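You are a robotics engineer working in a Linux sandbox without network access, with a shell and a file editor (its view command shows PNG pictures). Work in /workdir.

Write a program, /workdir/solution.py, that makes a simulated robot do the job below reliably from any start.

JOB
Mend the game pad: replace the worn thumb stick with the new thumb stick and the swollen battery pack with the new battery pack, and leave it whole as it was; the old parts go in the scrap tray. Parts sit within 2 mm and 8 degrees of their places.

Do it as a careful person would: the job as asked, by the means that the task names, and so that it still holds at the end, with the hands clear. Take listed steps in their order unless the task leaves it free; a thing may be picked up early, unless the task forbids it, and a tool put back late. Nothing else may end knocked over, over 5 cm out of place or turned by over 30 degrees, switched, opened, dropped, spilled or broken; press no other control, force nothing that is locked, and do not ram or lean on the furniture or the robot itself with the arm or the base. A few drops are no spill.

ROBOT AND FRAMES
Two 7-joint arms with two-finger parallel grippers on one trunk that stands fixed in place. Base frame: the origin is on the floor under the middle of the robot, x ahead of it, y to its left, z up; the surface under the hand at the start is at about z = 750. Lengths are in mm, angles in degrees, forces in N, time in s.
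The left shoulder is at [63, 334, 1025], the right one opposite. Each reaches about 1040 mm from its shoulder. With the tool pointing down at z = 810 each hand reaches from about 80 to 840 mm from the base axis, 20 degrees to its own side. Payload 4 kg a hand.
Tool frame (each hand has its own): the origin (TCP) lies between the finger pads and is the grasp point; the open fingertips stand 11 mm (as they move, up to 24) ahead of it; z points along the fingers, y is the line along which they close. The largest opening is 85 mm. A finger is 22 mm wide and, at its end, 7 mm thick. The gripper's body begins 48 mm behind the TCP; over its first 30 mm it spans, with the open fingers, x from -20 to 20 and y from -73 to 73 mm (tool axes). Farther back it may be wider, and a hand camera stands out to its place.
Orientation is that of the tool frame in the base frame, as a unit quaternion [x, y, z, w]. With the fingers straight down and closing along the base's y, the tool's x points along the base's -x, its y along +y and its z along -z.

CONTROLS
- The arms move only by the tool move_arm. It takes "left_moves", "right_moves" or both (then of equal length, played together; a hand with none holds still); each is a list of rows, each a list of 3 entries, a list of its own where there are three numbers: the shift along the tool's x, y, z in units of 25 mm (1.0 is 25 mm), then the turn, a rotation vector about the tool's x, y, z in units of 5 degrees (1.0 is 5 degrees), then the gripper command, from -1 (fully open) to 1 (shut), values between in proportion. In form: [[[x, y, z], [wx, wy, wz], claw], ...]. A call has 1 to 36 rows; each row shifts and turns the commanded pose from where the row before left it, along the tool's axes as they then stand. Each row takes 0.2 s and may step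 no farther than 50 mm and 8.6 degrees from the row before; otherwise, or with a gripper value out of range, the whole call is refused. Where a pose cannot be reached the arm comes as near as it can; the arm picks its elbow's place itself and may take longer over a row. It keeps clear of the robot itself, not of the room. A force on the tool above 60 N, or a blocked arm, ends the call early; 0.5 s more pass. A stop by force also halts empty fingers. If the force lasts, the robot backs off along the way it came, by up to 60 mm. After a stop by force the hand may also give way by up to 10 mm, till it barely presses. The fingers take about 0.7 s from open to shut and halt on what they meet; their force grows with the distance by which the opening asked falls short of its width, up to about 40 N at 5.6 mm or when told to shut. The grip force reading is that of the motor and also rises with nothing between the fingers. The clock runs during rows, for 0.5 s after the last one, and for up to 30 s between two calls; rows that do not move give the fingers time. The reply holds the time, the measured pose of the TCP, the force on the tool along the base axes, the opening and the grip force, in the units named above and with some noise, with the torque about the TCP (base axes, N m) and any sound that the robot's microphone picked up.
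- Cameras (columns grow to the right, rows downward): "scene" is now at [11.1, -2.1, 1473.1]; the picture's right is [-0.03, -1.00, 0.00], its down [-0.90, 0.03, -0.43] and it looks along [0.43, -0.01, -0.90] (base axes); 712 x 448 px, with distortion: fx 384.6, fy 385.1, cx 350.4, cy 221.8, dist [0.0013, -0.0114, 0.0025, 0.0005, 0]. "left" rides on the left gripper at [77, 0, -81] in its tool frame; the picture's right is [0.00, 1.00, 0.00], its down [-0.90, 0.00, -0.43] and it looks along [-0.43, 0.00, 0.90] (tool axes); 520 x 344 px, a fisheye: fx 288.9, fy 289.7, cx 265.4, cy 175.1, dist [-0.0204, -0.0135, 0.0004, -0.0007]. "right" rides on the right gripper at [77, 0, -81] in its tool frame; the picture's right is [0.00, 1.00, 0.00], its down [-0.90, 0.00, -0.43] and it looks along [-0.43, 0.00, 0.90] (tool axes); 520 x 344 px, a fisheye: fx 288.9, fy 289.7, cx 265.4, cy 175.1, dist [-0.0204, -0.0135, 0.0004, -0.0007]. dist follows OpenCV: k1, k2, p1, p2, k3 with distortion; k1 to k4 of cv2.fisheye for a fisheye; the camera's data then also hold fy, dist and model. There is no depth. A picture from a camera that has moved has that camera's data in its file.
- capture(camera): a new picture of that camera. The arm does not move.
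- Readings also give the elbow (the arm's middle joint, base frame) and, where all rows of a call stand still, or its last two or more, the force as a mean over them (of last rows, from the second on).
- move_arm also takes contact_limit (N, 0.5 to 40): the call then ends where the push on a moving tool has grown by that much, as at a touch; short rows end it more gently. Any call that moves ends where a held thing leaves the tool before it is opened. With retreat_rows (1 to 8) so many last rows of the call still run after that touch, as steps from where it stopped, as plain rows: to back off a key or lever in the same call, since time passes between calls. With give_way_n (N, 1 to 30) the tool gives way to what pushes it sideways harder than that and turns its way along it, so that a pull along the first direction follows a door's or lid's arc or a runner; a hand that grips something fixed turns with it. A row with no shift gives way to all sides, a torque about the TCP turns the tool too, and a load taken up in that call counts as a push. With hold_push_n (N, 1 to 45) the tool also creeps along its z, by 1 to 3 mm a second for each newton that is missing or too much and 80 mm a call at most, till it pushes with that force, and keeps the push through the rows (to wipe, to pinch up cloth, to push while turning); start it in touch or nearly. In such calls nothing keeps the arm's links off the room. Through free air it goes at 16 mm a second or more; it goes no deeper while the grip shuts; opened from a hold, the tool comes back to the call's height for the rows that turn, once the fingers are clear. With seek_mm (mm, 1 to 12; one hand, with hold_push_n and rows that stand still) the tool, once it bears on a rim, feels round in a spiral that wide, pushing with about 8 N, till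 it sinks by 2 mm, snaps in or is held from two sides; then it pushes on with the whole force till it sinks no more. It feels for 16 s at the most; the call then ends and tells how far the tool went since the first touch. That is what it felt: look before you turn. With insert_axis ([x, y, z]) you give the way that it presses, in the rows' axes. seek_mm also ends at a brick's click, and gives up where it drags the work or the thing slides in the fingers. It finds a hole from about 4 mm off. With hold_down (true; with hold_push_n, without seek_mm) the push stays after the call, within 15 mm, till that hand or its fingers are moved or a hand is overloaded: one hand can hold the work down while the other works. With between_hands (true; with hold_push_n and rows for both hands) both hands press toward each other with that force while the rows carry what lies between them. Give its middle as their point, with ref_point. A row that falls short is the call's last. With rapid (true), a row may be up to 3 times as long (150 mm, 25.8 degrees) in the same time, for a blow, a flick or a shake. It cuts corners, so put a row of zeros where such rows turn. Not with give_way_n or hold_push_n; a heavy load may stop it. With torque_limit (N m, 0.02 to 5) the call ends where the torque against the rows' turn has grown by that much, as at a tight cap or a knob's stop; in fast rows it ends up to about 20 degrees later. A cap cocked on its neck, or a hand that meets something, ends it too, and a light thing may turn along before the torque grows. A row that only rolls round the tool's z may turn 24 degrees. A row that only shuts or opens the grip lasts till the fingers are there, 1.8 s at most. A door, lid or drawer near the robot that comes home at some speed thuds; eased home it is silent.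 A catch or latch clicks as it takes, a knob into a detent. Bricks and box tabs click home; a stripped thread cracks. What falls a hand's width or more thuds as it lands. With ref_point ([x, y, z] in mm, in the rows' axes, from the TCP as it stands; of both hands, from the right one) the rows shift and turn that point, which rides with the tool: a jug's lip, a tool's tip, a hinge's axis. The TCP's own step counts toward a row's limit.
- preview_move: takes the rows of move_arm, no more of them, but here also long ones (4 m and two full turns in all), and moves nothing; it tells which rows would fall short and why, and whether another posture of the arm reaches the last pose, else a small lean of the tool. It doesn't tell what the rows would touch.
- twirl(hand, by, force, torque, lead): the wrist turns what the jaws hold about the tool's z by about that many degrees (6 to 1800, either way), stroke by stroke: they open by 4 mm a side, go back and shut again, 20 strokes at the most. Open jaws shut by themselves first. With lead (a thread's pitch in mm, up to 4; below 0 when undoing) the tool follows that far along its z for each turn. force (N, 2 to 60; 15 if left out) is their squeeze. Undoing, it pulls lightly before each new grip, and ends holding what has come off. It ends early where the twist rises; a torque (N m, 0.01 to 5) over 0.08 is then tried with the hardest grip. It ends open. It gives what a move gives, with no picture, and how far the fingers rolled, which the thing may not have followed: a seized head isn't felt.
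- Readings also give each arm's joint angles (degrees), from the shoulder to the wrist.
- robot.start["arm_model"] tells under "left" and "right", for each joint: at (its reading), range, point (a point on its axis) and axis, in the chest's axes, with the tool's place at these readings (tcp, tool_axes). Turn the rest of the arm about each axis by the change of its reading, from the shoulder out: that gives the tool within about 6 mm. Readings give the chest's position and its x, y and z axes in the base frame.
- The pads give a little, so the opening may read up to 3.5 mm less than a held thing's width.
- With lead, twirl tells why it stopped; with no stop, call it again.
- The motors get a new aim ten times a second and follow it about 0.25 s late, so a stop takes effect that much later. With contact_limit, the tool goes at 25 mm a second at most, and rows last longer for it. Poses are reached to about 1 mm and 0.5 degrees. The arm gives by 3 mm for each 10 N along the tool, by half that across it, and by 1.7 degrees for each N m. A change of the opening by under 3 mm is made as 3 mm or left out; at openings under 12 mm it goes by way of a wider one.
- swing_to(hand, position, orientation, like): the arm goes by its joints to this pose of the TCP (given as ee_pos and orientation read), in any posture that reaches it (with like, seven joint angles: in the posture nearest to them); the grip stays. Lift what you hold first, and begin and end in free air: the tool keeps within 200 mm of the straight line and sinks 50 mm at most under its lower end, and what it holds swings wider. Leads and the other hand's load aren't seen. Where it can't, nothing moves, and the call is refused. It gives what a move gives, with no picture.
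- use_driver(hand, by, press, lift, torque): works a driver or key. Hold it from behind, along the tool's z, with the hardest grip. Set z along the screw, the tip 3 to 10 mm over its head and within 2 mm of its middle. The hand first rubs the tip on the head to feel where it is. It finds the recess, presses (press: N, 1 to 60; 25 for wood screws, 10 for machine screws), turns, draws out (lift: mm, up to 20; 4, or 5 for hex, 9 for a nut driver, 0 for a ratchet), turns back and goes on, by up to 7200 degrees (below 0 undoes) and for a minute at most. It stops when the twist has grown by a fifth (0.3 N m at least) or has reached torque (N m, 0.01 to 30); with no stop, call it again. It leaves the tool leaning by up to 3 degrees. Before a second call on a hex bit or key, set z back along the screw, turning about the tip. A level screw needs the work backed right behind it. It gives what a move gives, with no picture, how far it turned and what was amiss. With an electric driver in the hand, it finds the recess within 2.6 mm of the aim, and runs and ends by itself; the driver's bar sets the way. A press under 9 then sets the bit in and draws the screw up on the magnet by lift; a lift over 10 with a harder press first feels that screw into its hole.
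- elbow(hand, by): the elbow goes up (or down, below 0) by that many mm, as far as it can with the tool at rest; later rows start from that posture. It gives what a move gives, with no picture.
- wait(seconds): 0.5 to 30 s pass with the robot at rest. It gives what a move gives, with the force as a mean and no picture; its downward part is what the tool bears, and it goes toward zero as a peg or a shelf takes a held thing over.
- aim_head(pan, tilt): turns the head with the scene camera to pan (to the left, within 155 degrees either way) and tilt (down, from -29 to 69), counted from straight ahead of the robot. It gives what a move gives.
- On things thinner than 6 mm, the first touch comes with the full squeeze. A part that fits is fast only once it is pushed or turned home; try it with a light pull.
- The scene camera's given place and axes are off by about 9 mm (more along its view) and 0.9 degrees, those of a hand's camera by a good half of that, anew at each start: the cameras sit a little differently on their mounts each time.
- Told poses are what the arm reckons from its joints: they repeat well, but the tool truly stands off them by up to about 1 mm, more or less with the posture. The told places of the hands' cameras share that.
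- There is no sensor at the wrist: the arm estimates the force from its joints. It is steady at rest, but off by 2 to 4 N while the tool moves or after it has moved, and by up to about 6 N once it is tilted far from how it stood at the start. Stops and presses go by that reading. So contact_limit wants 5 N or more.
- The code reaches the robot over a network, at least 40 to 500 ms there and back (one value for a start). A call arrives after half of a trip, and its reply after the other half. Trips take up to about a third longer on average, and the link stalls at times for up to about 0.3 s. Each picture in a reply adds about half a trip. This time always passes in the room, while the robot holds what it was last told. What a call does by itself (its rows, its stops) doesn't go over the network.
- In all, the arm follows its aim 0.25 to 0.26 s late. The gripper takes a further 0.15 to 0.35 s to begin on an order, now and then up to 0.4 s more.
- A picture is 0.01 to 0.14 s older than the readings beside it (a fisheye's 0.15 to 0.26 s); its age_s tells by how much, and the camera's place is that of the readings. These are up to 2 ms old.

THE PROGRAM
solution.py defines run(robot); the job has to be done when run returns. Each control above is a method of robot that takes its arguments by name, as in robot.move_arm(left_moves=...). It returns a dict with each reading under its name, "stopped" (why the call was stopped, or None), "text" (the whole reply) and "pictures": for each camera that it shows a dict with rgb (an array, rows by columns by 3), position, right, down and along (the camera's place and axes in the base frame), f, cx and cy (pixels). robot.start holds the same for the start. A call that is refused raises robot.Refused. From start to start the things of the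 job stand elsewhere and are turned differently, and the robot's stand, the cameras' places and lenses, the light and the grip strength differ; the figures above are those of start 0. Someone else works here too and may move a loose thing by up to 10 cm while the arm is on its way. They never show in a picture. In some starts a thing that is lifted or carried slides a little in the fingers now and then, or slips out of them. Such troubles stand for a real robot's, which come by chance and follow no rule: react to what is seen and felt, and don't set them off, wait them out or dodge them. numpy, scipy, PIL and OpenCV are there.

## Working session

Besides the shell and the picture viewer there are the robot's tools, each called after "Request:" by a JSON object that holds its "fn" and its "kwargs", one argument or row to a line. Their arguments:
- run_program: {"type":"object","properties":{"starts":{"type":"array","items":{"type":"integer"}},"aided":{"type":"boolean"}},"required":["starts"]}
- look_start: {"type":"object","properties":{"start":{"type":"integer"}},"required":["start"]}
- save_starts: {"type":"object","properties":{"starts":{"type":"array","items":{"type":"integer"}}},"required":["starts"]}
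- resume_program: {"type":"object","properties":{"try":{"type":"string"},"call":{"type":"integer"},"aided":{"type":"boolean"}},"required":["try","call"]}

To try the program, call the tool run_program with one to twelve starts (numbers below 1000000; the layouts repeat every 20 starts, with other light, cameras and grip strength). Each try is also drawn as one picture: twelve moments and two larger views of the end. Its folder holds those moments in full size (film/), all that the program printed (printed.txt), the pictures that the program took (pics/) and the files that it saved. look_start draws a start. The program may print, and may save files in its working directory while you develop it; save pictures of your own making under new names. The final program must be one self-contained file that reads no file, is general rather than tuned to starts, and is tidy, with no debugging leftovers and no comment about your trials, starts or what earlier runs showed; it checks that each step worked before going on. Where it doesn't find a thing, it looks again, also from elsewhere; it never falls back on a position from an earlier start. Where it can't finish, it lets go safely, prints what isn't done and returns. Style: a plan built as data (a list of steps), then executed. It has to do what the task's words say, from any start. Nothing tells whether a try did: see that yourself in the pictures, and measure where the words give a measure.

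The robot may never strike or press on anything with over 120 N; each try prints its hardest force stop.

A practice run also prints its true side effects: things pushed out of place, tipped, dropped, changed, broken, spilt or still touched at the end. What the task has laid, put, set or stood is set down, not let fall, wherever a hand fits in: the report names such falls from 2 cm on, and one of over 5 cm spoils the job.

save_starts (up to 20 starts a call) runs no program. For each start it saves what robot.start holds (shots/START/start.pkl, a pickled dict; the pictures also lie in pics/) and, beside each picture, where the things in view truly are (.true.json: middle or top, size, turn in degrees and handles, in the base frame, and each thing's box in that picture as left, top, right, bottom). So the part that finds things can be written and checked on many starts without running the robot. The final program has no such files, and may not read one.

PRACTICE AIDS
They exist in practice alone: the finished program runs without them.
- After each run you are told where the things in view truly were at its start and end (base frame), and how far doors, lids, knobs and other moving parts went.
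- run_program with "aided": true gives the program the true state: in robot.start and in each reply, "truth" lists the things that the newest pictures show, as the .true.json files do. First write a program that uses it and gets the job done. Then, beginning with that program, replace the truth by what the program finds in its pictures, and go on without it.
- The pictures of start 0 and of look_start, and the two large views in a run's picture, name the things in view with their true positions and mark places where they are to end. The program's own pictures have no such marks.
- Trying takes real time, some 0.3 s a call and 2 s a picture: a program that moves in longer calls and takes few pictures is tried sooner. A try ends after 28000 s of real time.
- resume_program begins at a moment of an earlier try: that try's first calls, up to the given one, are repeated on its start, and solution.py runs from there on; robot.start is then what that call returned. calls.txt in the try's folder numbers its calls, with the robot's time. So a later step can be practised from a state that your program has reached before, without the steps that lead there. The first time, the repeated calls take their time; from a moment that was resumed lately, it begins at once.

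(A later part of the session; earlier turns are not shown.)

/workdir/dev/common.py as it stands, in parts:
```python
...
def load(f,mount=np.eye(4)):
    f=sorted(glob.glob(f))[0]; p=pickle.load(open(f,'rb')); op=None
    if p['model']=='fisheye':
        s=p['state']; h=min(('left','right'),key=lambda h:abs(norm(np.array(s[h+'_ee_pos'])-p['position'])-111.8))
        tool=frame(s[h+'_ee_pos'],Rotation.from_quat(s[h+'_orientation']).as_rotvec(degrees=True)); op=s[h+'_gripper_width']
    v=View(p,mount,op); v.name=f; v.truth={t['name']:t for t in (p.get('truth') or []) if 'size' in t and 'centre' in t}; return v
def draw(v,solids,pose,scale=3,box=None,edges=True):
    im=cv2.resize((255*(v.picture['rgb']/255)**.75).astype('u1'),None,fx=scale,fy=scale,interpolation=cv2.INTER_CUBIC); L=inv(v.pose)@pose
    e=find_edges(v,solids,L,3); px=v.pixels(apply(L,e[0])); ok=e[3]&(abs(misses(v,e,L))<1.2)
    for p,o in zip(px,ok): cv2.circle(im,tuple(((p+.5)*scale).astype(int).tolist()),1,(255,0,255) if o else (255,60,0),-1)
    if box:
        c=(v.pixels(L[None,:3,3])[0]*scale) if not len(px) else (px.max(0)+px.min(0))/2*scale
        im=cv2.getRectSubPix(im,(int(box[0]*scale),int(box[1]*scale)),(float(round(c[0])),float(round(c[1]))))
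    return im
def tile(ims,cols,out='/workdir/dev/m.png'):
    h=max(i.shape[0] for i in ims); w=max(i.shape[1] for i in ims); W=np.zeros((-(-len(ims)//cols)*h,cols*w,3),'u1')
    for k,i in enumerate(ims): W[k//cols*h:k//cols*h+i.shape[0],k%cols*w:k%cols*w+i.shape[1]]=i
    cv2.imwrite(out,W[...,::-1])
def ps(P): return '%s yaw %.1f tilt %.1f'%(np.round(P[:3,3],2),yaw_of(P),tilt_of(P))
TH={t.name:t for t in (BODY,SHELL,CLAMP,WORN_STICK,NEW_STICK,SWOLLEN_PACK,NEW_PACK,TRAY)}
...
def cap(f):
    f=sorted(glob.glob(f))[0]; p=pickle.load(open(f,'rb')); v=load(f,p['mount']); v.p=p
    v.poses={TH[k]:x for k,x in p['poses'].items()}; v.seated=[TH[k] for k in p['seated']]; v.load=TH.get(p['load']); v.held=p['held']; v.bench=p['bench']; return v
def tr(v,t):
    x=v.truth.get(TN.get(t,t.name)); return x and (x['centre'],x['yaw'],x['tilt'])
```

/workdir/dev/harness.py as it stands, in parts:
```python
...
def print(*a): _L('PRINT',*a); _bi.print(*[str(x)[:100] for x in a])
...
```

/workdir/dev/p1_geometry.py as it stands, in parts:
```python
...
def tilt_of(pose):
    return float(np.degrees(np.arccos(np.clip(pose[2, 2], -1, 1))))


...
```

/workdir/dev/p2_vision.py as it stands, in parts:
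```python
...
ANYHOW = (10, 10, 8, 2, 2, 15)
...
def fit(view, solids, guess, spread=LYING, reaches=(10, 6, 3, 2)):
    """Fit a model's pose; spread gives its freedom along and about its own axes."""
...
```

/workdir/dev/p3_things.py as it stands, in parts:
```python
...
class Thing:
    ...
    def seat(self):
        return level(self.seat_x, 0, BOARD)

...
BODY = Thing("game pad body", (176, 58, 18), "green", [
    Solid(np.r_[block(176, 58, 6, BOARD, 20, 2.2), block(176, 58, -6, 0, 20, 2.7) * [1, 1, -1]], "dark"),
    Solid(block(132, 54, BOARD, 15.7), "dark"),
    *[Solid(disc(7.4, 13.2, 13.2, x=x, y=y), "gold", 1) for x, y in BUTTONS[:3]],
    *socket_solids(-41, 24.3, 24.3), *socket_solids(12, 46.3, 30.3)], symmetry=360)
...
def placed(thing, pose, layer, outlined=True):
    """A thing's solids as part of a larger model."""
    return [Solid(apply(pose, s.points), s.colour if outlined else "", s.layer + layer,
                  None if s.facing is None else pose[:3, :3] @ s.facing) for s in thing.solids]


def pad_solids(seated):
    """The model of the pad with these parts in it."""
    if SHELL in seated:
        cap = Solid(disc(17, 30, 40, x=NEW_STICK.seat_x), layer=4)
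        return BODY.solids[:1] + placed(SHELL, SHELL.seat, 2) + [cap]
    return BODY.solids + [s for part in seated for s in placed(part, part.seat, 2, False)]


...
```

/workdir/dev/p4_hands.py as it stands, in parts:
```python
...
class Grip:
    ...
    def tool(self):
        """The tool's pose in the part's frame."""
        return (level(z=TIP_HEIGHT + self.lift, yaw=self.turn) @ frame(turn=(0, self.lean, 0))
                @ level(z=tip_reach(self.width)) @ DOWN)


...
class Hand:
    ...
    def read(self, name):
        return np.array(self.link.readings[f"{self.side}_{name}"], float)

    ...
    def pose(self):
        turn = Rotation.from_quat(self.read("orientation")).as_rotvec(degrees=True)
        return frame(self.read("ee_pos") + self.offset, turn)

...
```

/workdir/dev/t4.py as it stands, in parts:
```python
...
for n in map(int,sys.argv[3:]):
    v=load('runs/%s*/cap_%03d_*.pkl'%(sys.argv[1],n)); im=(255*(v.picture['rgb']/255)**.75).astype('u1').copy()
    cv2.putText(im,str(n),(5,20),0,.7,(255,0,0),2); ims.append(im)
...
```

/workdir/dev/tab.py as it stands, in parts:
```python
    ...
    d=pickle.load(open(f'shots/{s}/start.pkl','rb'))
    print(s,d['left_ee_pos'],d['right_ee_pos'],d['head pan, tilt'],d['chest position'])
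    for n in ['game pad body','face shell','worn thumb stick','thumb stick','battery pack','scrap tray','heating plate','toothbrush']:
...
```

```bash
cd /workdir; grep -h wall runs/015_start*/log.txt | paste - -; sed -n '/^> install battery clamp/,/^> install face/p' runs/015_start15/log.txt | cut -c1-140 | head -120
```

```text
wall 03:20:44	cpu 56.100653537 wall 03:38:38
wall 03:21:28	cpu 26.512051356 wall 03:38:54
wall 03:20:47	cpu 17.542439621 wall 03:35:16
wall 03:21:30	cpu 25.234797944 wall 03:37:52
wall 03:20:45	cpu 18.173340451999998 wall 03:30:44
wall 03:21:30	cpu 23.842783583 wall 03:38:58
wall 03:20:48	cpu 17.697153088 wall 03:37:40
wall 03:21:31	cpu 17.199490997999998 wall 03:38:43
> install battery clamp
> pick_up battery clamp
137   l move 10 t281 P 352.0 166.1 832.4 F -0.1 1.1 -0.1 w 75.9 j 30 125 32 
138   cap left taken
      spot battery clamp (352.1 164.8 749.7 y-38.0 t0.0) ['1.00', '1.00']
139   l move 7 t284 P 352.3 165.8 795.5 F -0.4 1.2 0.2 w 48.1 j 25 127 37 
140   l move 4 cont=7 t286 P 352.8 165.4 777.0 F 0.3 1.7 1.2 w 48.1 j 21 127 39 
141   l move 3 t287 P 352.6 165.8 777.0 F 0.3 1.8 1.3 w 35.6 j 21 127 39 
        TRUE clamp 353 166 756 y-39 t0
142   cap left taken
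143   l move 5 t289 P 352.7 166.0 791.3 F -0.4 0.1 -0.8 w 35.6 j 23 127 37 
        TRUE clamp 353 166 770 y-39 t0
      held (0.3 0.6 27.3 y179.2 t0.8) Grip(width=35.6, turn=180, lean=0, lift=0)
> line_up
144   l move 14 t292 P 446.4 109.2 824.4 F -1.3 0.9 -0.7 w 35.6 j 28 105 32 
        TRUE clamp 447 109 803 y-40 t0
145   cap left taken
      fit track (0.1 0.1 0.0 y0.1 t0.0) 0.90 291
146   l move 7 t295 P 480.9 81.7 815.4 F -2.9 0.7 0.3 w 35.6 j 27 96 30 
        TRUE clamp 481 81 794 y-40 t0
147   l move 4 cont=7 t296 P 480.8 81.5 799.2 F -0.8 0.6 0.5 w 35.6 j 26 96 30 
        TRUE clamp 481 81 778 y-40 t0
148   cap left taken
      fit load_ (0.0 0.0 0.0 y0.2 t0.0) 1.00 55
      fit track (0.2 -0.7 0.0 y0.0 t0.0) 0.96 245
> drive_home
149   l move 2 t297 P 480.0 80.0 797.5 F -1.0 0.7 0.4 w 35.6 j 26 97 30 
        TRUE clamp 480 80 777 y-40 t0
150   l move 6 cont=7 t299 P 480.7 80.5 790.9 F -1.3 0.2 0.9 w 35.6 j 25 97 30 stopped in row 6 (left hand): TOUCH
        TRUE clamp 481 80 770 y-40 t0
151   l move 8 hold=30 t301 P 481.3 80.0 790.2 F -7.4 3.2 28.7 w 35.6 j 25 97 30 
        TRUE body 472 87 759 y-40 t0; clamp 481 80 769 y-40 t0
152   l move 25 hold=8 t307 P 482.8 80.1 790.4 F -0.4 0.0 7.2 w 35.6 j 24 97 30 
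        TRUE body 474 87 759 y-40 t0; npack 483 79 767 y-40 t0; nstick 442 114 777 y-130 t0; clamp 483 80 770 y-40 t0
153   l move 8 hold=36 t309 P 483.0 80.0 790.0 F -6.1 4.8 35.6 w 35.6 j 24 97 30 
        TRUE nstick 443 113 777 y-130 t0; clamp 483 79 769 y-40 t0
PRINT put the battery clamp back: the battery clamp did not go home
> let_go
154   l move 7 t311 P 480.7 80.4 804.9 F -0.7 0.1 -1.5 w 35.6 j 25 96 28 
        TRUE body 471 89 759 y-40 t0; npack 480 81 767 y-40 t0; nstick 440 115 777 y-130 t0; clamp 481 80 784 y-40 t1
155   l move 5 t313 P 480.2 80.5 824.5 F 0.5 1.0 -1.5 w 35.6 j 25 95 27 
        TRUE clamp 480 80 803 y-40 t1
> put_away
156   l move 16 t317 P 345.2 158.9 809.4 F 0.2 -0.5 0.3 w 35.6 j 23 126 33 
        TRUE clamp 345 159 786 y-40 t1
157   l move 9 cont=7 t319 P 345.5 159.4 778.7 F -0.5 -0.1 1.6 w 35.6 j 19 127 36 stopped in row 9 (left hand): TOUCH
        TRUE clamp 346 159 756 y-40 t0
158   l move 3 t321 P 345.5 159.4 778.8 F -0.3 -0.1 0.8 w 48.1 j 19 127 36 
159   l move 8 t323 P 345.0 159.3 843.9 F -0.3 -0.5 -1.6 w 48.1 j 26 124 28 
160   cap left taken
      spot battery clamp (345.1 158.9 749.7 y-38.7 t0.0) ['1.00', '1.00']
> install battery clamp
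> pick_up battery clamp
161   l move 5 t326 P 345.8 159.5 831.7 F -0.3 -1.0 0.1 w 75.9 j 26 125 28 
162   cap left taken
      spot battery clamp (345.0 158.4 749.7 y-38.6 t0.0) ['1.00', '1.00']
163   l move 7 t329 P 345.5 159.0 795.3 F -1.4 -0.7 0.1 w 48.1 j 21 127 32 
164   l move 4 cont=7 t330 P 345.2 158.6 776.9 F 0.2 0.3 0.4 w 48.1 j 18 128 34 
165   l move 3 t332 P 345.2 158.6 777.0 F 0.3 0.2 0.3 w 35.6 j 18 128 34 
        TRUE clamp 345 159 756 y-39 t0
166   cap left taken
167   l move 5 t334 P 345.6 159.2 791.9 F 0.1 0.0 -2.7 w 35.6 j 22 127 34 
        TRUE clamp 346 159 771 y-39 t0
      held (-0.1 -0.1 27.7 y179.5 t0.2) Grip(width=35.6, turn=180, lean=0, lift=0)
> line_up
168   l move 14 t337 P 445.5 108.0 825.9 F -2.2 0.2 -0.9 w 35.6 j 25 105 28 
        TRUE clamp 446 108 803 y-39 t0
169   cap left taken
      fit track (-1.0 1.6 0.0 y0.0 t0.0) 0.88 283
170   l move 7 t340 P 480.7 80.9 816.7 F -0.7 -0.7 -2.1 w 35.6 j 25 96 27 
        TRUE clamp 481 81 794 y-39 t0
171   l move 4 cont=7 t341 P 480.0 80.8 800.5 F -0.2 -0.3 0.2 w 35.6 j 24 97 28 
        TRUE clamp 481 81 778 y-40 t1
172   cap left taken
      fit load_ (0.9 -0.0 -0.0 y0.2 t0.0) 1.00 55
      fit track (-0.2 -0.9 -0.0 y0.0 t0.0) 0.90 253
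> drive_home
173   l move 2 t342 P 479.3 80.6 798.4 F -0.4 -0.9 -0.1 w 35.6 j 24 97 28 
        TRUE clamp 480 80 776 y-40 t1
174   l move 6 cont=7 t344 P 479.9 80.1 792.6 F -1.3 -0.3 0.6 w 35.6 j 24 97 28 stopped in row 6 (left hand): TOUCH
        TRUE body 471 88 759 y-40 t0; npack 480 80 767 y-40 t0; nstick 439 114 777 y-130 t0; clamp 480 80 770 y-40 t1
175   l move 8 hold=30 t346 P 480.4 80.2 790.2 F -8.2 4.0 31.2 w 35.6 j 23 98 29  heard: snap
        TRUE npack 481 80 767 y-40 t0; nstick 440 114 777 y-130 t0; clamp 481 80 769 y-40 t0
176   l move 3 t348 P 481.0 79.7 790.3 F -2.2 -0.3 -0.4 w 48.1 j 23 97 29 
        TRUE body 472 87 759 y-40 t0; nstick 441 113 777 y-130 t0; clamp 481 79 769 y-40 t0
177   l move 7 t350 P 479.6 80.3 828.4 F -2.3 -0.3 -1.8 w 48.1 j 25 96 26 
178   l move 4 t352 P 479.4 80.0 844.3 F -2.1 0.3 -1.9 w 48.1 j 25 95 25 
179   cap left taken
      fit track (1.6 -0.2 0.0 y-0.2 t0.0) 0.99 267
      fit sits_ (-0.1 -0.1 0.0 y0.3 t0.0) 1.00 63
> install face shell
```

```bash
cd /workdir && cat > dev/lg.sh <<'E'
#!/bin/bash
# lg.sh RUN_startN FROM TO : log between call numbers
awk -v a=$2 -v b=$3 '/^[0-9]+ /{n=$1} n>=a&&n<=b' /workdir/runs/$1/log.txt | sed 's/stopped in row \([0-9]*\) (\(left\|right\) hand)/r\1/; s/ cap left taken/cap/; s/  */ /g; s/battery //; s/thumb //' | awk '/^ /{printf " |%s",$0; next} {printf "\n%s",$0}' | cut -c1-${4:-200}
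E
chmod +x dev/lg.sh; for s in 1 2 3 6 9 11 18; do echo "== $s"; awk '/^[0-9]+ /{n=$1} /^PRINT/{printf "%s ", n}' runs/015_start$s/log.txt; done; dev/lg.sh 015_start2 76 90 300; dev/lg.sh 015_start3 25 42 260
```

```text
== 1
145 175 195 215 235 255 255 == 2
82 107 107 == 3
37 161 185 210 235 283 == 6
94 164 234 == 9
39 62 194 244 == 11
119 162 186 210 234 256 277 283 == 18
139 160 181 202 225 250 257 
76 l move 7 cont=7 t183 P 388.2 209.1 777.3 F 0.3 -0.2 -1.7 w 34.0 j 0 124 39 
77 l move 3 t185 P 388.2 209.1 777.4 F 0.3 -0.2 -1.5 w 21.9 j 0 124 39  | TRUE nstick 388 209 764 y-150 t0
78 cap
79 l move 5 t186 P 388.0 208.8 792.9 F 0.2 -0.2 -2.0 w 21.9 j 1 124 40  | TRUE nstick 388 209 779 y-150 t0 | held (-0.5 0.1 27.2 y1.2 t0.7) Grip(width=22, turn=0, lean=0, lift=0)
> line_up
80 l move 17 t190 P 508.6 69.3 810.2 F -1.6 1.7 -1.6 w 21.9 j -15 88 79  | TRUE nstick 509 69 796 y148 t0
81 cap | fit track (0.8 -1.1 0.0 y-0.3 t0.0) 0.91 326
82 l move 8 t192 P 486.1 35.3 813.7 F 0.2 2.2 -2.8 w 0.0 j -15 88 75 r6: the held thing left the tool | TRUE nstick 564 112 761 y165 t90
PRINT fit the new stick: the left hand was stopped: r6: the held thing left the tool; the commanded pose is now the measured one
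> let_go
83 l move 3 t194 P 486.2 35.3 813.8 F 0.2 2.2 -2.8 w 34.0 j -15 88 75 
84 l move 5 t196 P 486.3 35.7 845.3 F 0.6 1.5 -2.6 w 34.0 j -16 87 76 
> install new stick
> pick_up new stick
85 l move 5 t197 P 486.0 35.0 919.3 F 1.1 0.4 -0.3 w 62.1 j -18 81 77 
86 l swin 0 t202 P 486.1 36.1 920.0 F -0.4 0.6 -0.8 w 62.1 j 0 82 -1 
87 l move 7 t204 P 486.3 36.0 841.6 F -1.2 0.1 0.0 w 62.1 j 0 88 -1 
88 cap | spot new stick False []
> search new stick
> look_down
89 l move 7 t208 P 471.0 46.4 915.9 F 0.2 -0.9 -0.8 w 84.8 j 0 109 -3 
90 cap | spot new stick False ['0.60']

25 cap | fit track (0.4 -0.1 0.0 y0.0 t0.0) 0.99 296
> hold_body
26 r move 3 t83 P 306.6 -503.9 1010.6 F 0.1 -1.0 -0.5 w 0.0 j -4 111 -54 
27 r swin 0 t88 P 472.0 -281.5 920.1 F -1.4 -0.6 2.3 w 0.0 j 0 110 21 
28 r move 5 t90 P 470.4 -282.2 898.3 F -1.7 1.7 0.6 w 0.0 j -1 112 23 
29 r move 6 t92 P 488.2 -202.9 823.1 F -0.8 1.9 0.9 w 0.0 j -6 113 23 
30 cap | fit track (-0.0 -0.0 0.0 y-0.0 t0.0) 0.98 296
31 r move 9 cont=7 t95 P 488.2 -202.6 786.4 F 0.1 -0.1 1.1 w 0.0 j -10 115 28 r9: TOUCH | TRUE wstick 514 -78 776 y-102 t0
32 r move 8 hold=30 t97 P 488.0 -202.4 786.1 F -6.9 -1.7 30.2 w 0.0 j -10 115 28  | TRUE wstick 514 -78 777 y-102 t0
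33 l move 8 t100 P 504.7 -118.3 811.6 F 0.6 -2.0 0.1 w 70.4 j 2 60 -121 
34 l move 6 cont=7 t102 P 504.5 -118.4 786.0 F 0.2 -1.7 -0.2 w 70.4 j 2 61 -121 
35 l move 3 t104 P 505.5 -118.4 787.8 F 0.6 -1.5 0.0 w 58.0 j 2 61 -121  | TRUE body 505 -118 759 y-102 t0; shell 505 -118 772 y-102 t0
36 l move 10 t107 P 505.1 -118.6 802.9 F 0.7 -0.4 -2.8 w 58.0 j 3 60 -121 heard: pop | TRUE shell 505 -118 787 y-102 t0 | held (-0.5 -0.4 24.7 y0.0 t0.2) Grip(width=58, turn=0, lean=0.0, lift=0.0)
> put_away
37 l move 22 t111 P 413.9 -165.3 817.2 F 0.0 -2.4 -2.4 w 58.0 j 4 67 -138 r15: the force on the tool passed its limit at 60 N (the readings are from after the stop) (hand on the other arm) stops so far: 1, the hardest at 60 N | TRUE body 498 -116 759 y-102 t0;
PRINT take the face shell off: the left hand was stopped: r15: the force on the tool passed its limit at 60 N (the readings are from after the stop) (hand on the other arm); the commanded pose is now the measured one
> let_go
38 r move 5 t113 P 479.0 -211.1 834.1 F -0.9 0.7 1.3 w 0.0 j -16 117 32 stops so far: 1, the hardest at 60 N | TRUE body 498 -117 759 y-101 t0; shell 416 -150 804 y-95 t11; wstick 506 -77 777 y-101 t0
39 r move 6 t115 P 462.2 -289.5 920.9 F -0.4 0.3 -0.2 w 0.0 j -9 113 29 stops so far: 1, the hardest at 60 N
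40 r swin 0 t120 P 306.5 -503.8 1010.1 F 0.6 2.0 0.4 w 0.0 j 7 112 -53 stops so far: 1, the hardest at 60 N | TRUE shell 416 -150 805 y-95 t11
41 r move 5 t122 P 306.6 -503.9 1009.9 F 0.3 0.2 0.2 w 0.0 j 7 111 -54 stops so far: 1, the hardest at 60 N
> put_away
42 l move 11 t125 P 383.2 -255.4 809.8 F -0.6 -0.9 -0.1 w 58.0 j 4 48 -144 stops so far: 1, the hardest at 60 N | TRUE shell 384 -239 796 y-95 t11
```

```bash
cd /workdir && dev/lg.sh 015_start9 25 42 230
```

```text
25 cap | fit track (0.0 0.3 0.0 y-0.0 t0.0) 0.97 297
> hold_body
26 r move 3 t83 P 311.5 -505.3 1009.5 F -0.3 0.8 0.8 w 0.0 j 8 111 -54 
27 r swin 0 t88 P 301.6 -16.5 919.9 F 1.3 0.4 1.3 w 0.0 j -3 130 -131 
28 r move 5 t90 P 301.1 -16.9 898.4 F -0.5 -0.4 1.1 w 0.0 j 0 132 -136 
29 r move 6 t92 P 361.9 35.5 823.0 F 0.4 0.3 0.3 w 0.0 j 9 124 -138 
30 cap | fit track (-0.0 -0.1 0.0 y0.0 t0.0) 0.96 297
31 r move 9 cont=7 t96 P 362.2 35.2 789.4 F -1.1 -0.2 1.5 w 0.0 j 16 126 -137 r9: TOUCH | TRUE wstick 457 118 777 y-139 t0
32 r move 8 hold=30 t98 P 362.7 36.0 788.8 F -5.4 -5.6 28.2 w 0.0 j 19 127 -137  | TRUE body 427 92 759 y-139 t0; shell 427 92 772 y-139 t0; wstick 458 118 777 y-139 t0
33 l move 8 t101 P 426.8 90.7 811.8 F -0.7 0.9 1.3 w 70.3 j 0 106 -73  | TRUE wstick 458 119 777 y-139 t0
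34 l move 6 cont=7 t103 P 426.6 91.7 786.4 F 0.3 1.8 2.9 w 70.3 j 0 107 -73  | TRUE body 428 93 759 y-139 t0; shell 428 93 772 y-140 t0; wstick 459 119 777 y-139 t0
35 l move 3 t105 P 426.4 91.6 786.3 F -2.3 2.9 1.7 w 58.1 j 0 107 -72  | TRUE body 428 93 759 y-140 t0; wstick 459 120 777 y-140 t0
36 l move 10 t108 P 425.6 90.9 796.7 F -2.8 1.6 -14.3 w 58.1 j 1 107 -73  | TRUE body 429 94 769 y-140 t7; shell 428 93 781 y-140 t7; wstick 458 119 791 y-140 t7
> came_free
37 cap | TRUE shell 428 93 782 y-140 t7; wstick 459 119 792 y-140 t7
38 l move 3 cont=7 t110 P 428.7 93.1 793.2 F -1.7 5.2 -2.0 w 58.1 j 0 106 -71  | TRUE body 431 95 765 y-140 t4; shell 431 95 778 y-140 t4; wstick 462 121 786 y-140 t4
39 l move 1 cont=7 t111 P 428.8 93.2 792.7 F -1.6 5.1 -2.9 w 58.1 j 0 106 -71  | TRUE body 431 95 764 y-140 t4; shell 431 95 777 y-140 t4; wstick 462 121 785 y-140 t4
PRINT take the face shell off: the face shell did not come free
> let_go
40 l move 3 t114 P 428.9 93.0 792.5 F 0.6 1.6 0.9 w 70.0 j 0 106 -71  | TRUE body 432 95 759 y-140 t0; shell 432 95 772 y-140 t0; wstick 463 122 777 y-140 t0
41 l move 7 t116 P 427.8 91.5 844.1 F -0.9 -0.2 -0.3 w 70.0 j 0 104 -72 
42 r move 5 t118 P 362.5 36.7 820.0 F -1.3 0.6 1.4 w 0.0 j 10 124 -135 
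```

```bash
cd /workdir && for s in 1 2 3 6 9 11 15 18; do echo "== $s"; awk '/^[0-9]+ /{n=$1} /TRUE.* body /{match($0,/body [-0-9]+ [-0-9]+/); split(substr($0,RSTART,RLENGTH),a," "); if((a[2]-x)^2+(a[3]-y)^2>12){printf "%s:(%s,%s) ",n,a[2],a[3]; x=a[2];y=a[3]}}' runs/015_start$s/log.txt; echo; done; dev/lg.sh 015_start6 86 95 230;  dev/lg.sh 015_start6 158 165 230; dev/lg.sh 015_start11 115 120 200
```

```text
== 1
1:(455,15) 123:(457,12) 148:(352,70) 
== 2
1:(462,-4) 
== 3
1:(505,-119) 37:(498,-116) 139:(500,-119) 236:(496,-118) 
== 6
1:(330,-57) 116:(333,-62) 205:(337,-65) 
== 9
1:(426,91) 36:(429,94) 55:(433,96) 59:(437,100) 63:(441,103) 107:(444,105) 191:(447,103) 
== 11
1:(438,58) 231:(437,63) 
== 15
1:(469,88) 152:(474,87) 154:(471,89) 
== 18
1:(488,92) 121:(492,91) 224:(497,91) 251:(493,94) 

86 cap | fit track (-0.9 2.1 0.0 y0.4 t0.0) 0.87 301
87 l move 7 t218 P 313.1 -22.1 817.8 F 0.9 -0.7 -0.8 w 22.0 j 8 107 14  | TRUE nstick 313 -21 803 y28 t0
88 l move 4 cont=7 t220 P 313.3 -22.5 800.9 F -0.8 -0.2 -1.5 w 22.0 j 7 107 15  | TRUE nstick 313 -22 786 y28 t0
89 cap | fit load_ (-0.0 0.0 0.0 y-0.2 t0.0) 0.72 58 | fit track (0.2 -1.0 0.0 y-0.1 t0.0) 0.79 299
> drive_home
90 l move 2 t221 P 312.5 -22.9 799.1 F -0.2 -1.3 -0.7 w 22.0 j 7 108 15  | TRUE nstick 312 -22 784 y28 t0
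91 l move 6 cont=7 t223 P 312.9 -23.1 795.2 F 0.0 0.1 0.4 w 22.0 j 7 108 15 r6: TOUCH | TRUE nstick 312 -22 780 y28 t0
92 l move 8 hold=30 t226 P 312.7 -22.9 793.1 F -4.9 7.5 28.0 w 22.0 j 7 108 15  | TRUE nstick 312 -22 779 y28 t6; spack 336 -68 767 y-62 t0
93 l move 25 hold=8 t232 P 313.7 -24.4 792.7 F 0.4 0.1 6.6 w 22.0 j 6 108 15  | TRUE body 331 -58 759 y-63 t0; nstick 313 -23 779 y28 t6; spack 336 -69 767 y-63 t0
94 l move 8 hold=36 t234 P 313.6 -24.5 791.5 F -3.7 6.3 35.2 w 22.0 j 6 108 15  | TRUE body 331 -59 759 y-63 t0; nstick 313 -23 778 y28 t11
PRINT fit the new stick: the new thumb stick did not go home
> let_go
95 l move 7 t236 P 312.9 -23.1 808.8 F -0.1 0.9 -0.8 w 22.0 j 6 107 14  | TRUE nstick 312 -21 796 y28 t10; spack 337 -70 767 y-62 t0

158 cap | TRUE npack 320 -34 803 y-64 t0 | fit track (-0.4 1.8 -0.0 y0.0 t0.0) 0.92 362
159 l move 7 t361 P 340.9 -71.4 826.5 F -0.5 -0.2 -0.4 w 27.9 j -34 94 -15  | TRUE npack 341 -72 802 y-64 t0
160 l move 5 cont=7 t363 P 341.2 -72.3 801.6 F -0.4 -0.1 0.2 w 27.9 j -32 95 -16  | TRUE npack 341 -73 777 y-64 t0
161 cap | TRUE npack 341 -73 778 y-64 t0 | fit load_ (0.1 0.2 0.0 y-0.7 t0.0) 1.00 71 | fit track (-0.8 -1.5 0.0 y0.4 t0.0) 0.88 242
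> drive_home
162 l move 2 t365 P 339.8 -72.2 800.1 F 0.9 0.3 -0.9 w 27.9 j -32 95 -17  | TRUE npack 340 -73 776 y-63 t0
163 l move 6 cont=7 t367 P 339.5 -72.6 795.0 F -1.1 0.0 -0.1 w 27.9 j -32 95 -17 r6: TOUCH | TRUE npack 340 -74 771 y-63 t0
164 l move 25 hold=8 t373 P 340.6 -73.9 794.8 F 0.4 -0.3 8.2 w 27.9 j -31 95 -17  | TRUE npack 341 -75 771 y-63 t1
PRINT fit the new pack: the new battery pack did not go home
> let_go
165 l move 6 t374 P 339.2 -72.5 822.3 F -0.4 0.4 -2.8 w 27.9 j -33 94 -15  | TRUE npack 339 -73 798 y-63 t0
> put_away

115 l move 7 t250 P 499.0 217.3 832.9 F 1.0 -0.5 1.2 w 68.0 j -52 101 161 
116 cap | spot new pack (496.8 210.4 750.7 y-35.2 t0.0) ['1.00', '1.00']
117 l move 7 t252 P 497.1 210.8 795.2 F 0.9 -0.4 0.1 w 40.0 j -49 103 158  | TRUE npack 456 280 755 y-40 t0
118 l move 4 cont=7 t253 P 496.4 210.7 777.6 F 0.7 -0.8 -0.3 w 39.6 j -47 103 156 
119 l move 3 t255 P 496.2 211.4 777.7 F 0.6 -0.5 -0.3 w 0.0 j -47 103 156 
PRINT fit the new pack: the new battery pack is not rightly in the fingers
> let_go
120 l move 3 t257 P 496.2 211.3 777.7 F 0.6 -0.6 -0.4 w 40.0 j -47 103 156 
```

```bash
cd /workdir && dev/lg.sh 015_start1 141 151 260; cat > dev/t7.py <<'E'
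exec(open('dev/common.py').read())
ims=[]
for a in sys.argv[2:]:
    r,n=a.split(':'); v=cap('runs/%s/cap_%03d_*.pkl'%(r,int(n)))
    so=pad_solids(v.seated)
    if v.load: so=so+placed(v.load,inv(v.poses[BODY])@v.tool@v.held,9,False)
    m=fit(v,so,v.poses[BODY]); print(a,ps(m.pose),'%.2f'%m.score,tr(v,BODY))
    m2=fit(v,so,m.pose,ANYHOW); print('   free',ps(m2.pose),'%.2f'%m2.score)
    if v.load: so=pad_solids(v.seated)+placed(v.load,inv(m.pose)@v.tool@v.held,9)
    ims.append(draw(v,so,m.pose,3,(300,300)))
tile(ims,int(sys.argv[1]))
E
python3 dev/t7.py 2 015_start6:86 015_start6:89 015_start6:158 015_start6:161
```

```text
141 l move 2 t343 P 449.0 2.6 797.1 F 1.3 0.8 0.7 w 35.6 j -16 91 73  | TRUE clamp 449 3 776 y-127 t0
142 l move 6 cont=7 t345 P 449.0 2.4 793.1 F 0.3 1.7 0.5 w 35.6 j -16 91 73 r6: TOUCH | TRUE clamp 449 3 772 y-127 t0
143 l move 8 hold=30 t347 P 450.1 1.1 790.3 F -3.4 4.3 29.0 w 35.6 j -16 91 73  | TRUE body 457 11 759 y-128 t0; npack 450 2 767 y-128 t0; nstick 483 43 777 y-128 t0; clamp 450 1 769 y-127 t0
144 l move 25 hold=8 t353 P 449.8 0.7 790.5 F 0.9 0.0 8.3 w 35.6 j -16 92 72  | TRUE body 457 11 759 y-127 t0; npack 450 1 767 y-127 t0; nstick 482 43 777 y-127 t0; clamp 450 1 770 y-127 t0
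145 l move 8 hold=36 t355 P 450.3 0.6 790.1 F -4.9 5.7 35.8 w 35.6 j -16 91 72  | TRUE clamp 450 1 769 y-127 t0
PRINT put the clamp back: the battery clamp did not go home
> let_go
146 l move 7 t358 P 448.7 2.5 804.2 F 0.5 -0.5 -1.3 w 35.6 j -17 91 72 heard: snap | TRUE body 456 12 773 y-127 t0; npack 448 3 781 y-127 t0; nstick 480 45 791 y-127 t0; clamp 449 3 783 y-127 t0
147 l move 5 t359 P 448.8 2.1 824.4 F 2.0 0.1 -1.0 w 35.6 j -18 90 73  | TRUE body 456 12 793 y-127 t0; npack 448 3 802 y-127 t0; nstick 481 45 811 y-127 t0; clamp 449 2 803 y-127 t0
> put_away
148 l move 12 t363 P 344.6 59.9 810.0 F 1.3 -0.7 -0.7 w 35.6 j -17 114 66  | TRUE body 352 70 778 y-127 t1; npack 344 60 787 y-127 t1; nstick 376 103 796 y-127 t1; clamp 345 60 789 y-127 t1
149 l move 9 cont=7 t365 P 345.2 59.8 790.9 F 1.1 1.0 1.1 w 35.6 j -16 115 64 r6: TOUCH heard: pop | TRUE body 352 70 759 y-127 t0; npack 345 60 767 y-127 t0; nstick 377 103 777 y-127 t0; clamp 345 60 770 y-127 t1
150 l move 5 cont=7 t366 P 345.0 60.0 791.0 F 2.4 -0.4 0.5 w 35.6 j -16 115 64 r2: TOUCH
151 l move 3 t368 P 344.9 60.0 791.0 F 2.4 -0.4 0.1 w 48.1 j -16 115 64  | TRUE clamp 345 60 770 y-127 t0
015_start6:86 [331.29 -54.77 750.25] yaw -60.5 tilt 0.0 0.87 ([330.0, -57.0, 759.0], -62.0, 0)
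   free [331.41 -54.6  749.89] yaw -60.5 tilt 1.3 0.87
015_start6:89 [330.5  -55.45 750.25] yaw -60.7 tilt 0.0 0.79 ([330.0, -57.0, 759.0], -62.0, 0)
   free [330.58 -55.44 750.36] yaw -60.7 tilt 0.6 0.79
015_start6:158 [334.53 -59.78 750.25] yaw -61.8 tilt 0.0 0.92 ([333.0, -61.0, 759.0], -63.0, 0)
   free [334.75 -59.71 750.26] yaw -61.8 tilt 1.5 0.93
015_start6:161 [332.87 -59.77 750.25] yaw -61.3 tilt 0.0 0.88 ([333.0, -61.0, 759.0], -63.0, 0)
   free [332.9  -59.72 750.  ] yaw -61.3 tilt 0.3 0.88
```

View /workdir/dev/m.png

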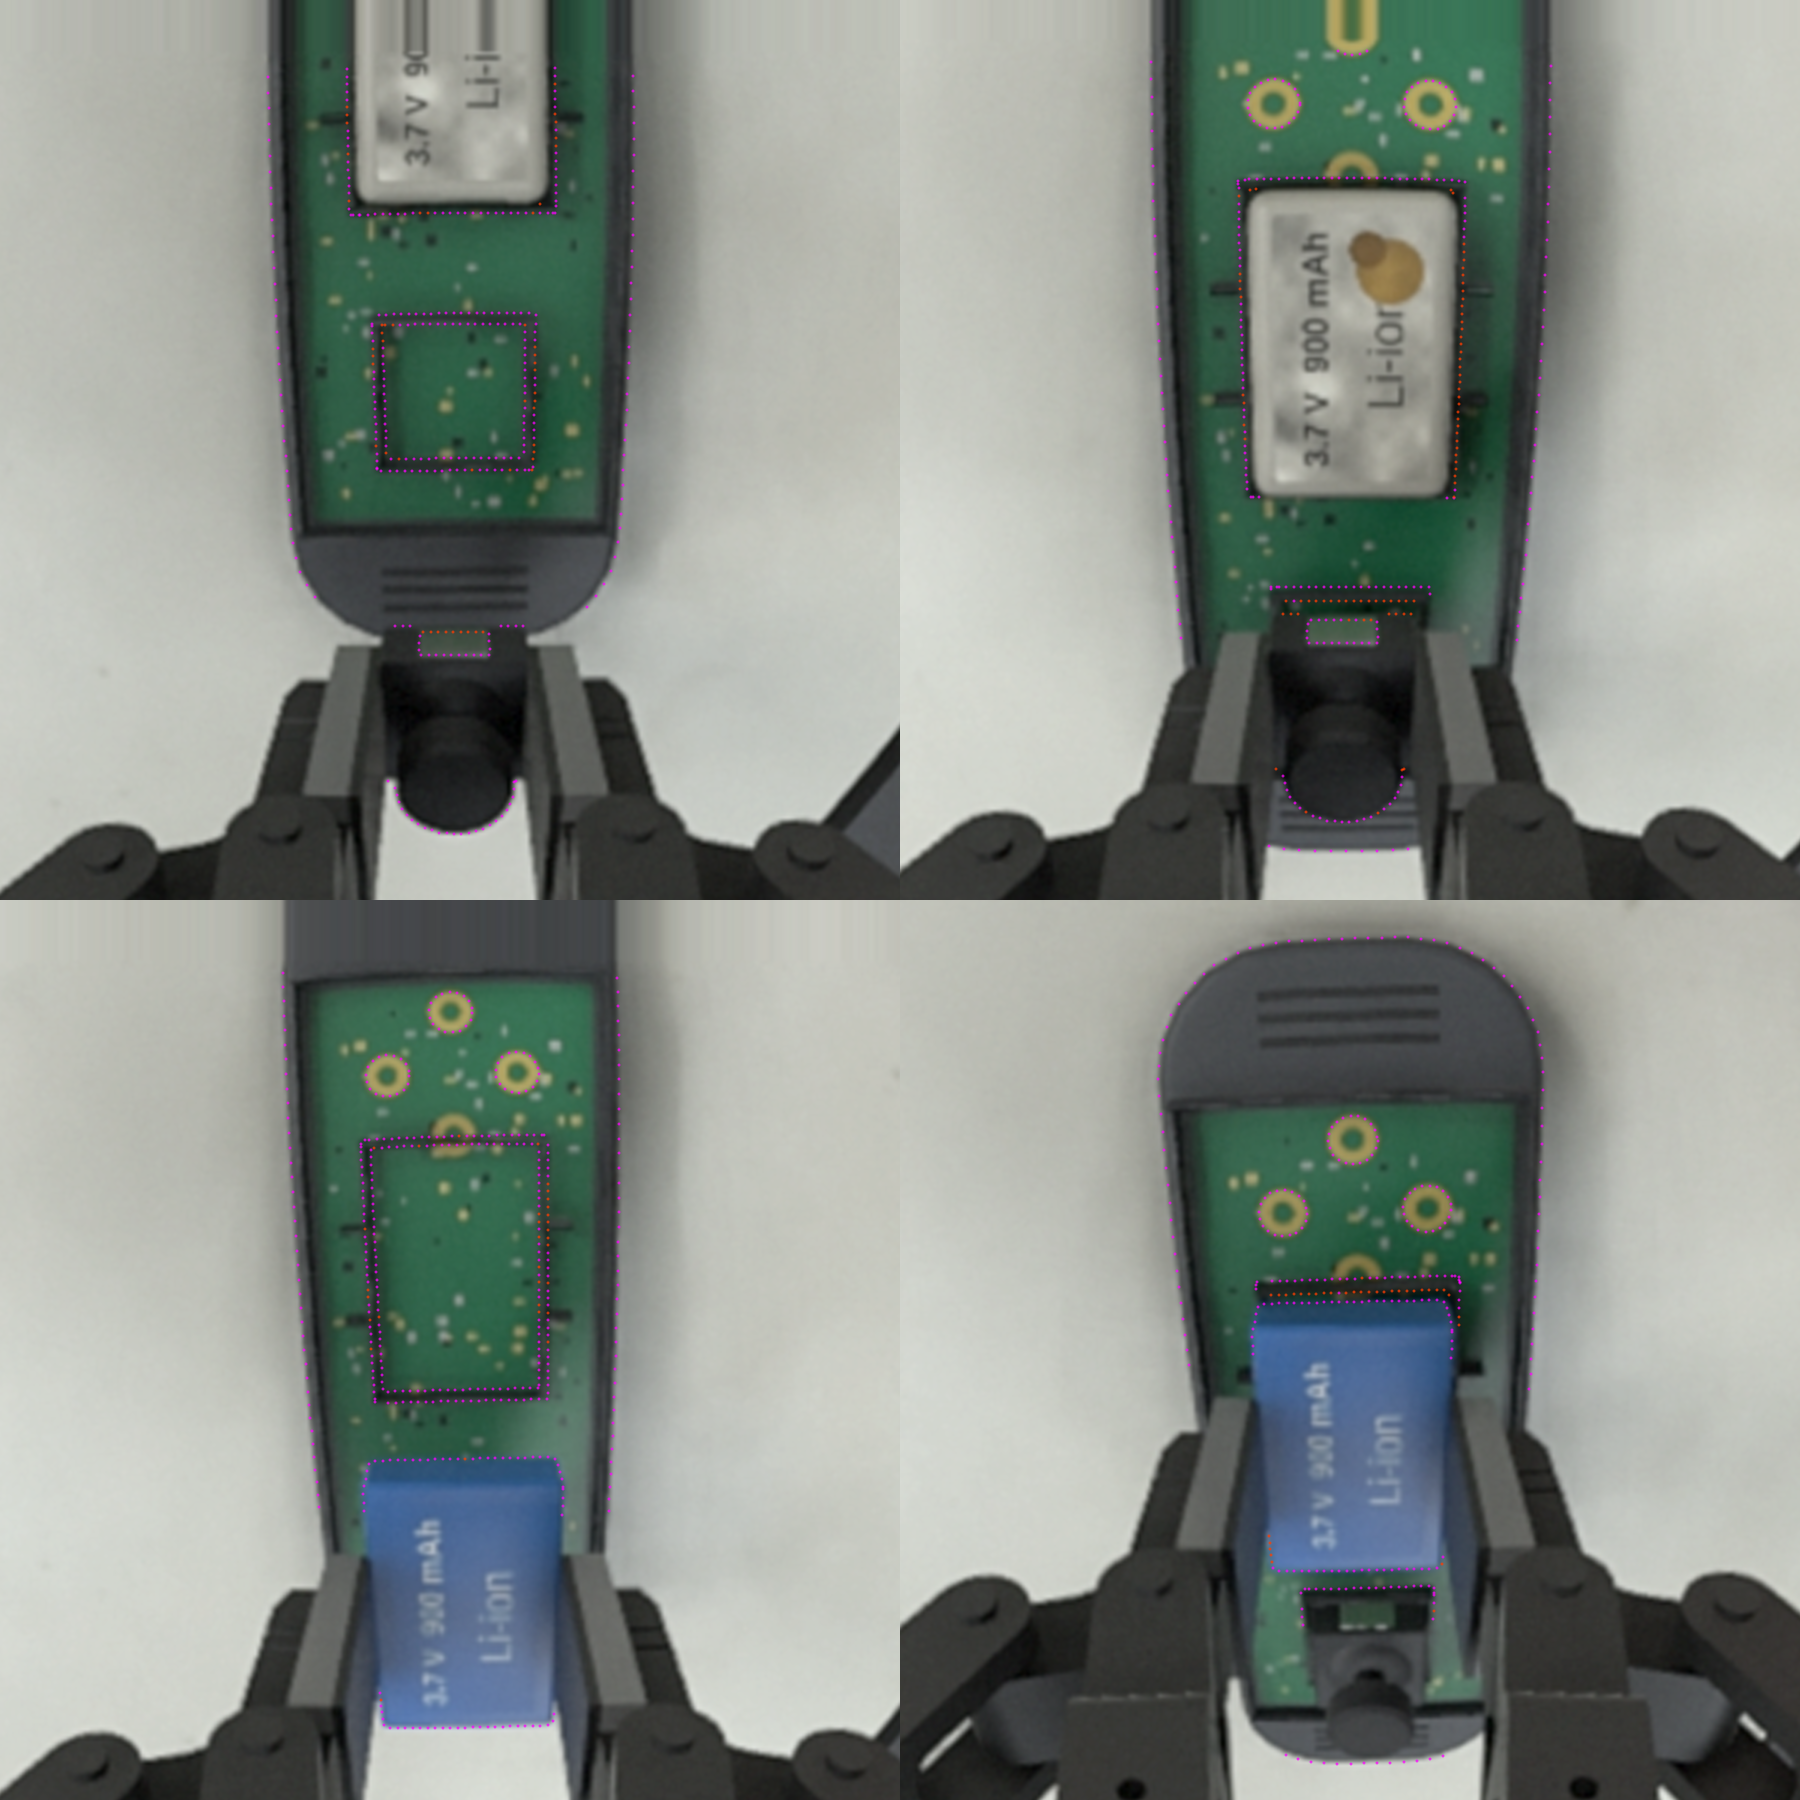

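```bash
cd /workdir && cat > dev/t8.py <<'E'
exec(open('dev/common.py').read())
import re
for run in sorted(glob.glob('runs/%s*'%sys.argv[1])):
    L=open(run+'/log.txt').read().split('\n'); print(run)
    for i,l in enumerate(L):
        if l.startswith('> drive_home'):
            n=int([x for x in L[:i] if 'cap left' in x][-1].split()[0]); v=cap('%s/cap_%03d_*.pkl'%(run,n))
            so=pad_solids(v.seated)+placed(v.load,inv(v.poses[BODY])@v.tool@v.held,9,False)
            m=fit(v,so,v.poses[BODY]); seat=m.pose@v.load.seat; old=v.poses[BODY]@v.load.seat
            e0=inv(old)@v.tool@v.held; e=inv(seat)@v.tool@v.held
            t=[x for x in L[i:] if 'cont=7' in x][0].split(); P=np.array(t[t.index('P')+1:][:3],float)
            d=e[:3,3]+seat[:3,:3].T@(P-v.p['state']['left_ee_pos'])
            j=next(k for k in range(i+1,len(L)) if L[k].startswith('>')); res=' '.join(L[i:j])
            print('  %3d %-10s held'%(n,v.load.name[-10:]),v.held[:3,3],'vs aim',e0[:3,3],'touch',d,'tilt %.1f'%tilt_of(e),'snap'*('snap' in res),'wig'*('hold=8' in res),'FAIL'*('PRINT' in res))
E
python3 dev/t8.py 015
```

```text
runs/015_start1
   86 humb stick held [-0.56  0.17 28.15] vs aim [0.4  0.38 9.51] touch [0.45 0.53 0.81] tilt 0.0 snap  
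  120 ttery pack held [-0.16  0.17 28.16] vs aim [ 0.11 -0.38  9.71] touch [-0.22  0.36  0.11] tilt 0.0  wig 
  140 tery clamp held [ 0.21  0.3  26.33] vs aim [ 0.09 -0.15  9.84] touch [0.35 0.06 3.74] tilt 0.9  wig FAIL
runs/015_start11
   92 humb stick held [ 0.05  0.19 27.68] vs aim [-0.64  0.03  9.62] touch [-0.5   0.43  1.32] tilt 0.7 snap  
  137 ttery pack held [ 0.37  0.04 27.82] vs aim [0.09 0.06 8.77] touch [ 0.16  0.51 -0.03] tilt 0.1  wig 
  157 tery clamp held [-0.24 -0.11 27.44] vs aim [-0.16 -0.03 10.21] touch [-0.18  0.57  1.01] tilt 0.4  wig FAIL
  181 tery clamp held [ 0.23  0.7  27.38] vs aim [-0.02 -0.46  9.48] touch [-0.22  0.13  1.08] tilt 0.2  wig FAIL
  205 tery clamp held [ 0.13  1.66 26.82] vs aim [-0.3  -0.15  9.55] touch [ 0.1  -0.22  1.25] tilt 0.0  wig FAIL
  229 tery clamp held [-0.72  2.49 26.97] vs aim [-0.55  0.76 10.24] touch [-0.47  0.3   0.94] tilt 0.0  wig FAIL
  253 tery clamp held [-0.73 -3.8  27.33] vs aim [-0.44 -0.1   9.71] touch [-0.96  0.26  8.21] tilt 0.5   FAIL
  274 tery clamp held [ 0.25 -5.97 27.32] vs aim [-0.09 -0.03  9.63] touch [ 0.17 -0.06  8.13] tilt 0.0   FAIL
runs/015_start15
   84 humb stick held [ 0.92  0.33 28.56] vs aim [-0.16  0.37  9.99] touch [0.29 0.33 1.19] tilt 0.0 snap  
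  130 ttery pack held [-0.22  0.28 27.89] vs aim [ 0.1  -0.41  9.78] touch [ 0.07 -0.21  0.58] tilt 0.3  wig 
  148 tery clamp held [ 0.28  0.55 27.33] vs aim [-0.45  0.47  9.57] touch [-0.08  0.29  1.27] tilt 0.7  wig FAIL
  172 tery clamp held [-0.14 -0.14 27.71] vs aim [ 0.06 -0.57 10.44] touch [ 0.58 -0.28  2.54] tilt 0.8 snap  
  191 face shell held [ 0.28  0.33 23.06] vs aim [0.13 0.52 9.7 ] touch [-0.05  0.49  1.4 ] tilt 0.0 snap  
runs/015_start18
   84 humb stick held [-0.13 -0.67 28.9 ] vs aim [ 0.07 -0.37  9.24] touch [0.31 0.55 0.84] tilt 0.0 snap  
  118 ttery pack held [ 0.01 -0.52 28.14] vs aim [0.29 0.11 9.71] touch [0.43 0.1  0.11] tilt 0.9  wig 
  136 tery clamp held [ 0.43 -8.31 26.14] vs aim [ 0.05 -0.19  9.62] touch [ 0.25 -0.16  8.82] tilt 0.1   FAIL
  157 tery clamp held [ 0.74 -4.28 26.99] vs aim [0.55 0.4  9.53] touch [0.34 0.55 9.13] tilt 0.0   FAIL
  178 tery clamp held [  0.5  -14.85  27.05] vs aim [ 0.41 -0.27 10.01] touch [0.62 0.23 9.21] tilt 0.5   FAIL
  199 tery clamp held [ 1.46 -6.79 26.71] vs aim [-0.12  0.54  9.72] touch [0.01 0.03 8.52] tilt 0.0   FAIL
  220 tery clamp held [ 0.73  2.72 26.6 ] vs aim [-0.01 -0.15  9.53] touch [0.66 0.61 3.73] tilt 0.7  wig FAIL
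  244 tery clamp held [ 1.31 -0.52 26.97] vs aim [ 0.22 -0.6   9.68] touch [ 0.05 -0.03  4.18] tilt 0.0  wig FAIL
runs/015_start2
runs/015_start3
  104 humb stick held [ 0.51 -0.04 27.68] vs aim [-0.37 -0.45  9.59] touch [-0.02  0.06  1.39] tilt 0.0 snap  
  136 ttery pack held [-0.61 -0.07 27.71] vs aim [-0.13  0.12  9.77] touch [0.3  0.19 0.27] tilt 0.6  wig 
  156 tery clamp held [-0.26 -0.54 27.22] vs aim [-0.46 -0.31  8.96] touch [0.04 0.2  0.96] tilt 0.0  wig FAIL
  180 tery clamp held [ 0.2  -0.22 27.14] vs aim [ 0.21 -0.44  9.71] touch [ 0.18 -0.    1.61] tilt 0.4  wig FAIL
  204 tery clamp held [ 0.87 -0.81 27.37] vs aim [ 0.41 -0.34  9.91] touch [-0.34 -0.47  4.61] tilt 1.0  wig FAIL
  229 tery clamp held [ 0.11  0.17 26.88] vs aim [ 0.05 -0.69  9.39] touch [ 0.11 -0.48  4.19] tilt 0.7  wig FAIL
  254 tery clamp held [ 1.63 -0.23 26.71] vs aim [-0.01 -0.06  9.8 ] touch [0.55 0.52 1.2 ] tilt 0.0 snap  
  273 face shell held [ 0.43 -0.07 23.05] vs aim [ 0.15 -0.12  9.67] touch [0.51 0.26 1.27] tilt 0.0 snap  
runs/015_start6
   89 humb stick held [-3.09 -0.24 27.95] vs aim [2.24 0.41 9.47] touch [2.35 0.7  3.77] tilt 0.0  wig FAIL
  113 humb stick held [-2.49 -0.2  27.9 ] vs aim [1.5  0.5  9.86] touch [1.48 0.26 3.66] tilt 0.4 snap  
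  161 ttery pack held [-1.47 -0.19 27.98] vs aim [ 1.44 -0.16  9.78] touch [ 1.69 -0.44  3.18] tilt 0.0  wig FAIL
  182 ttery pack held [-1.72 -0.2  27.91] vs aim [ 1.27 -0.23 10.  ] touch [ 0.9  -0.36 -0.3 ] tilt 0.0  wig 
  202 tery clamp held [-1.58  0.33 27.22] vs aim [ 0.81 -0.09 10.15] touch [0.99 0.37 3.65] tilt 0.6 snap  
  224 face shell held [-1.22 -0.17 23.68] vs aim [ 0.33 -0.58 10.2 ] touch [ 0.41 -0.47  1.4 ] tilt 0.5 snap  
runs/015_start9
  134 humb stick held [-0.69  0.16 27.47] vs aim [-1.22 -0.02  9.35] touch [-1.22  0.53  1.85] tilt 0.6 snap  
  168 ttery pack held [-0.39 -0.02 27.23] vs aim [-0.27  0.25  9.21] touch [-0.44  0.28  1.01] tilt 0.7  wig 
  189 tery clamp held [ 0.92 -0.73 26.47] vs aim [-0.46  0.04 10.13] touch [-0.31  0.57  1.33] tilt 0.0  wig FAIL
  213 tery clamp held [-0.44  0.4  27.31] vs aim [-0.47  0.15 10.16] touch [-0.22  0.4   0.96] tilt 0.2 snap  
  234 face shell held [-0.47  0.05 23.83] vs aim [-0.42 -0.32 10.11] touch [-0.03  0.26  1.11] tilt 0.6 snap  
```

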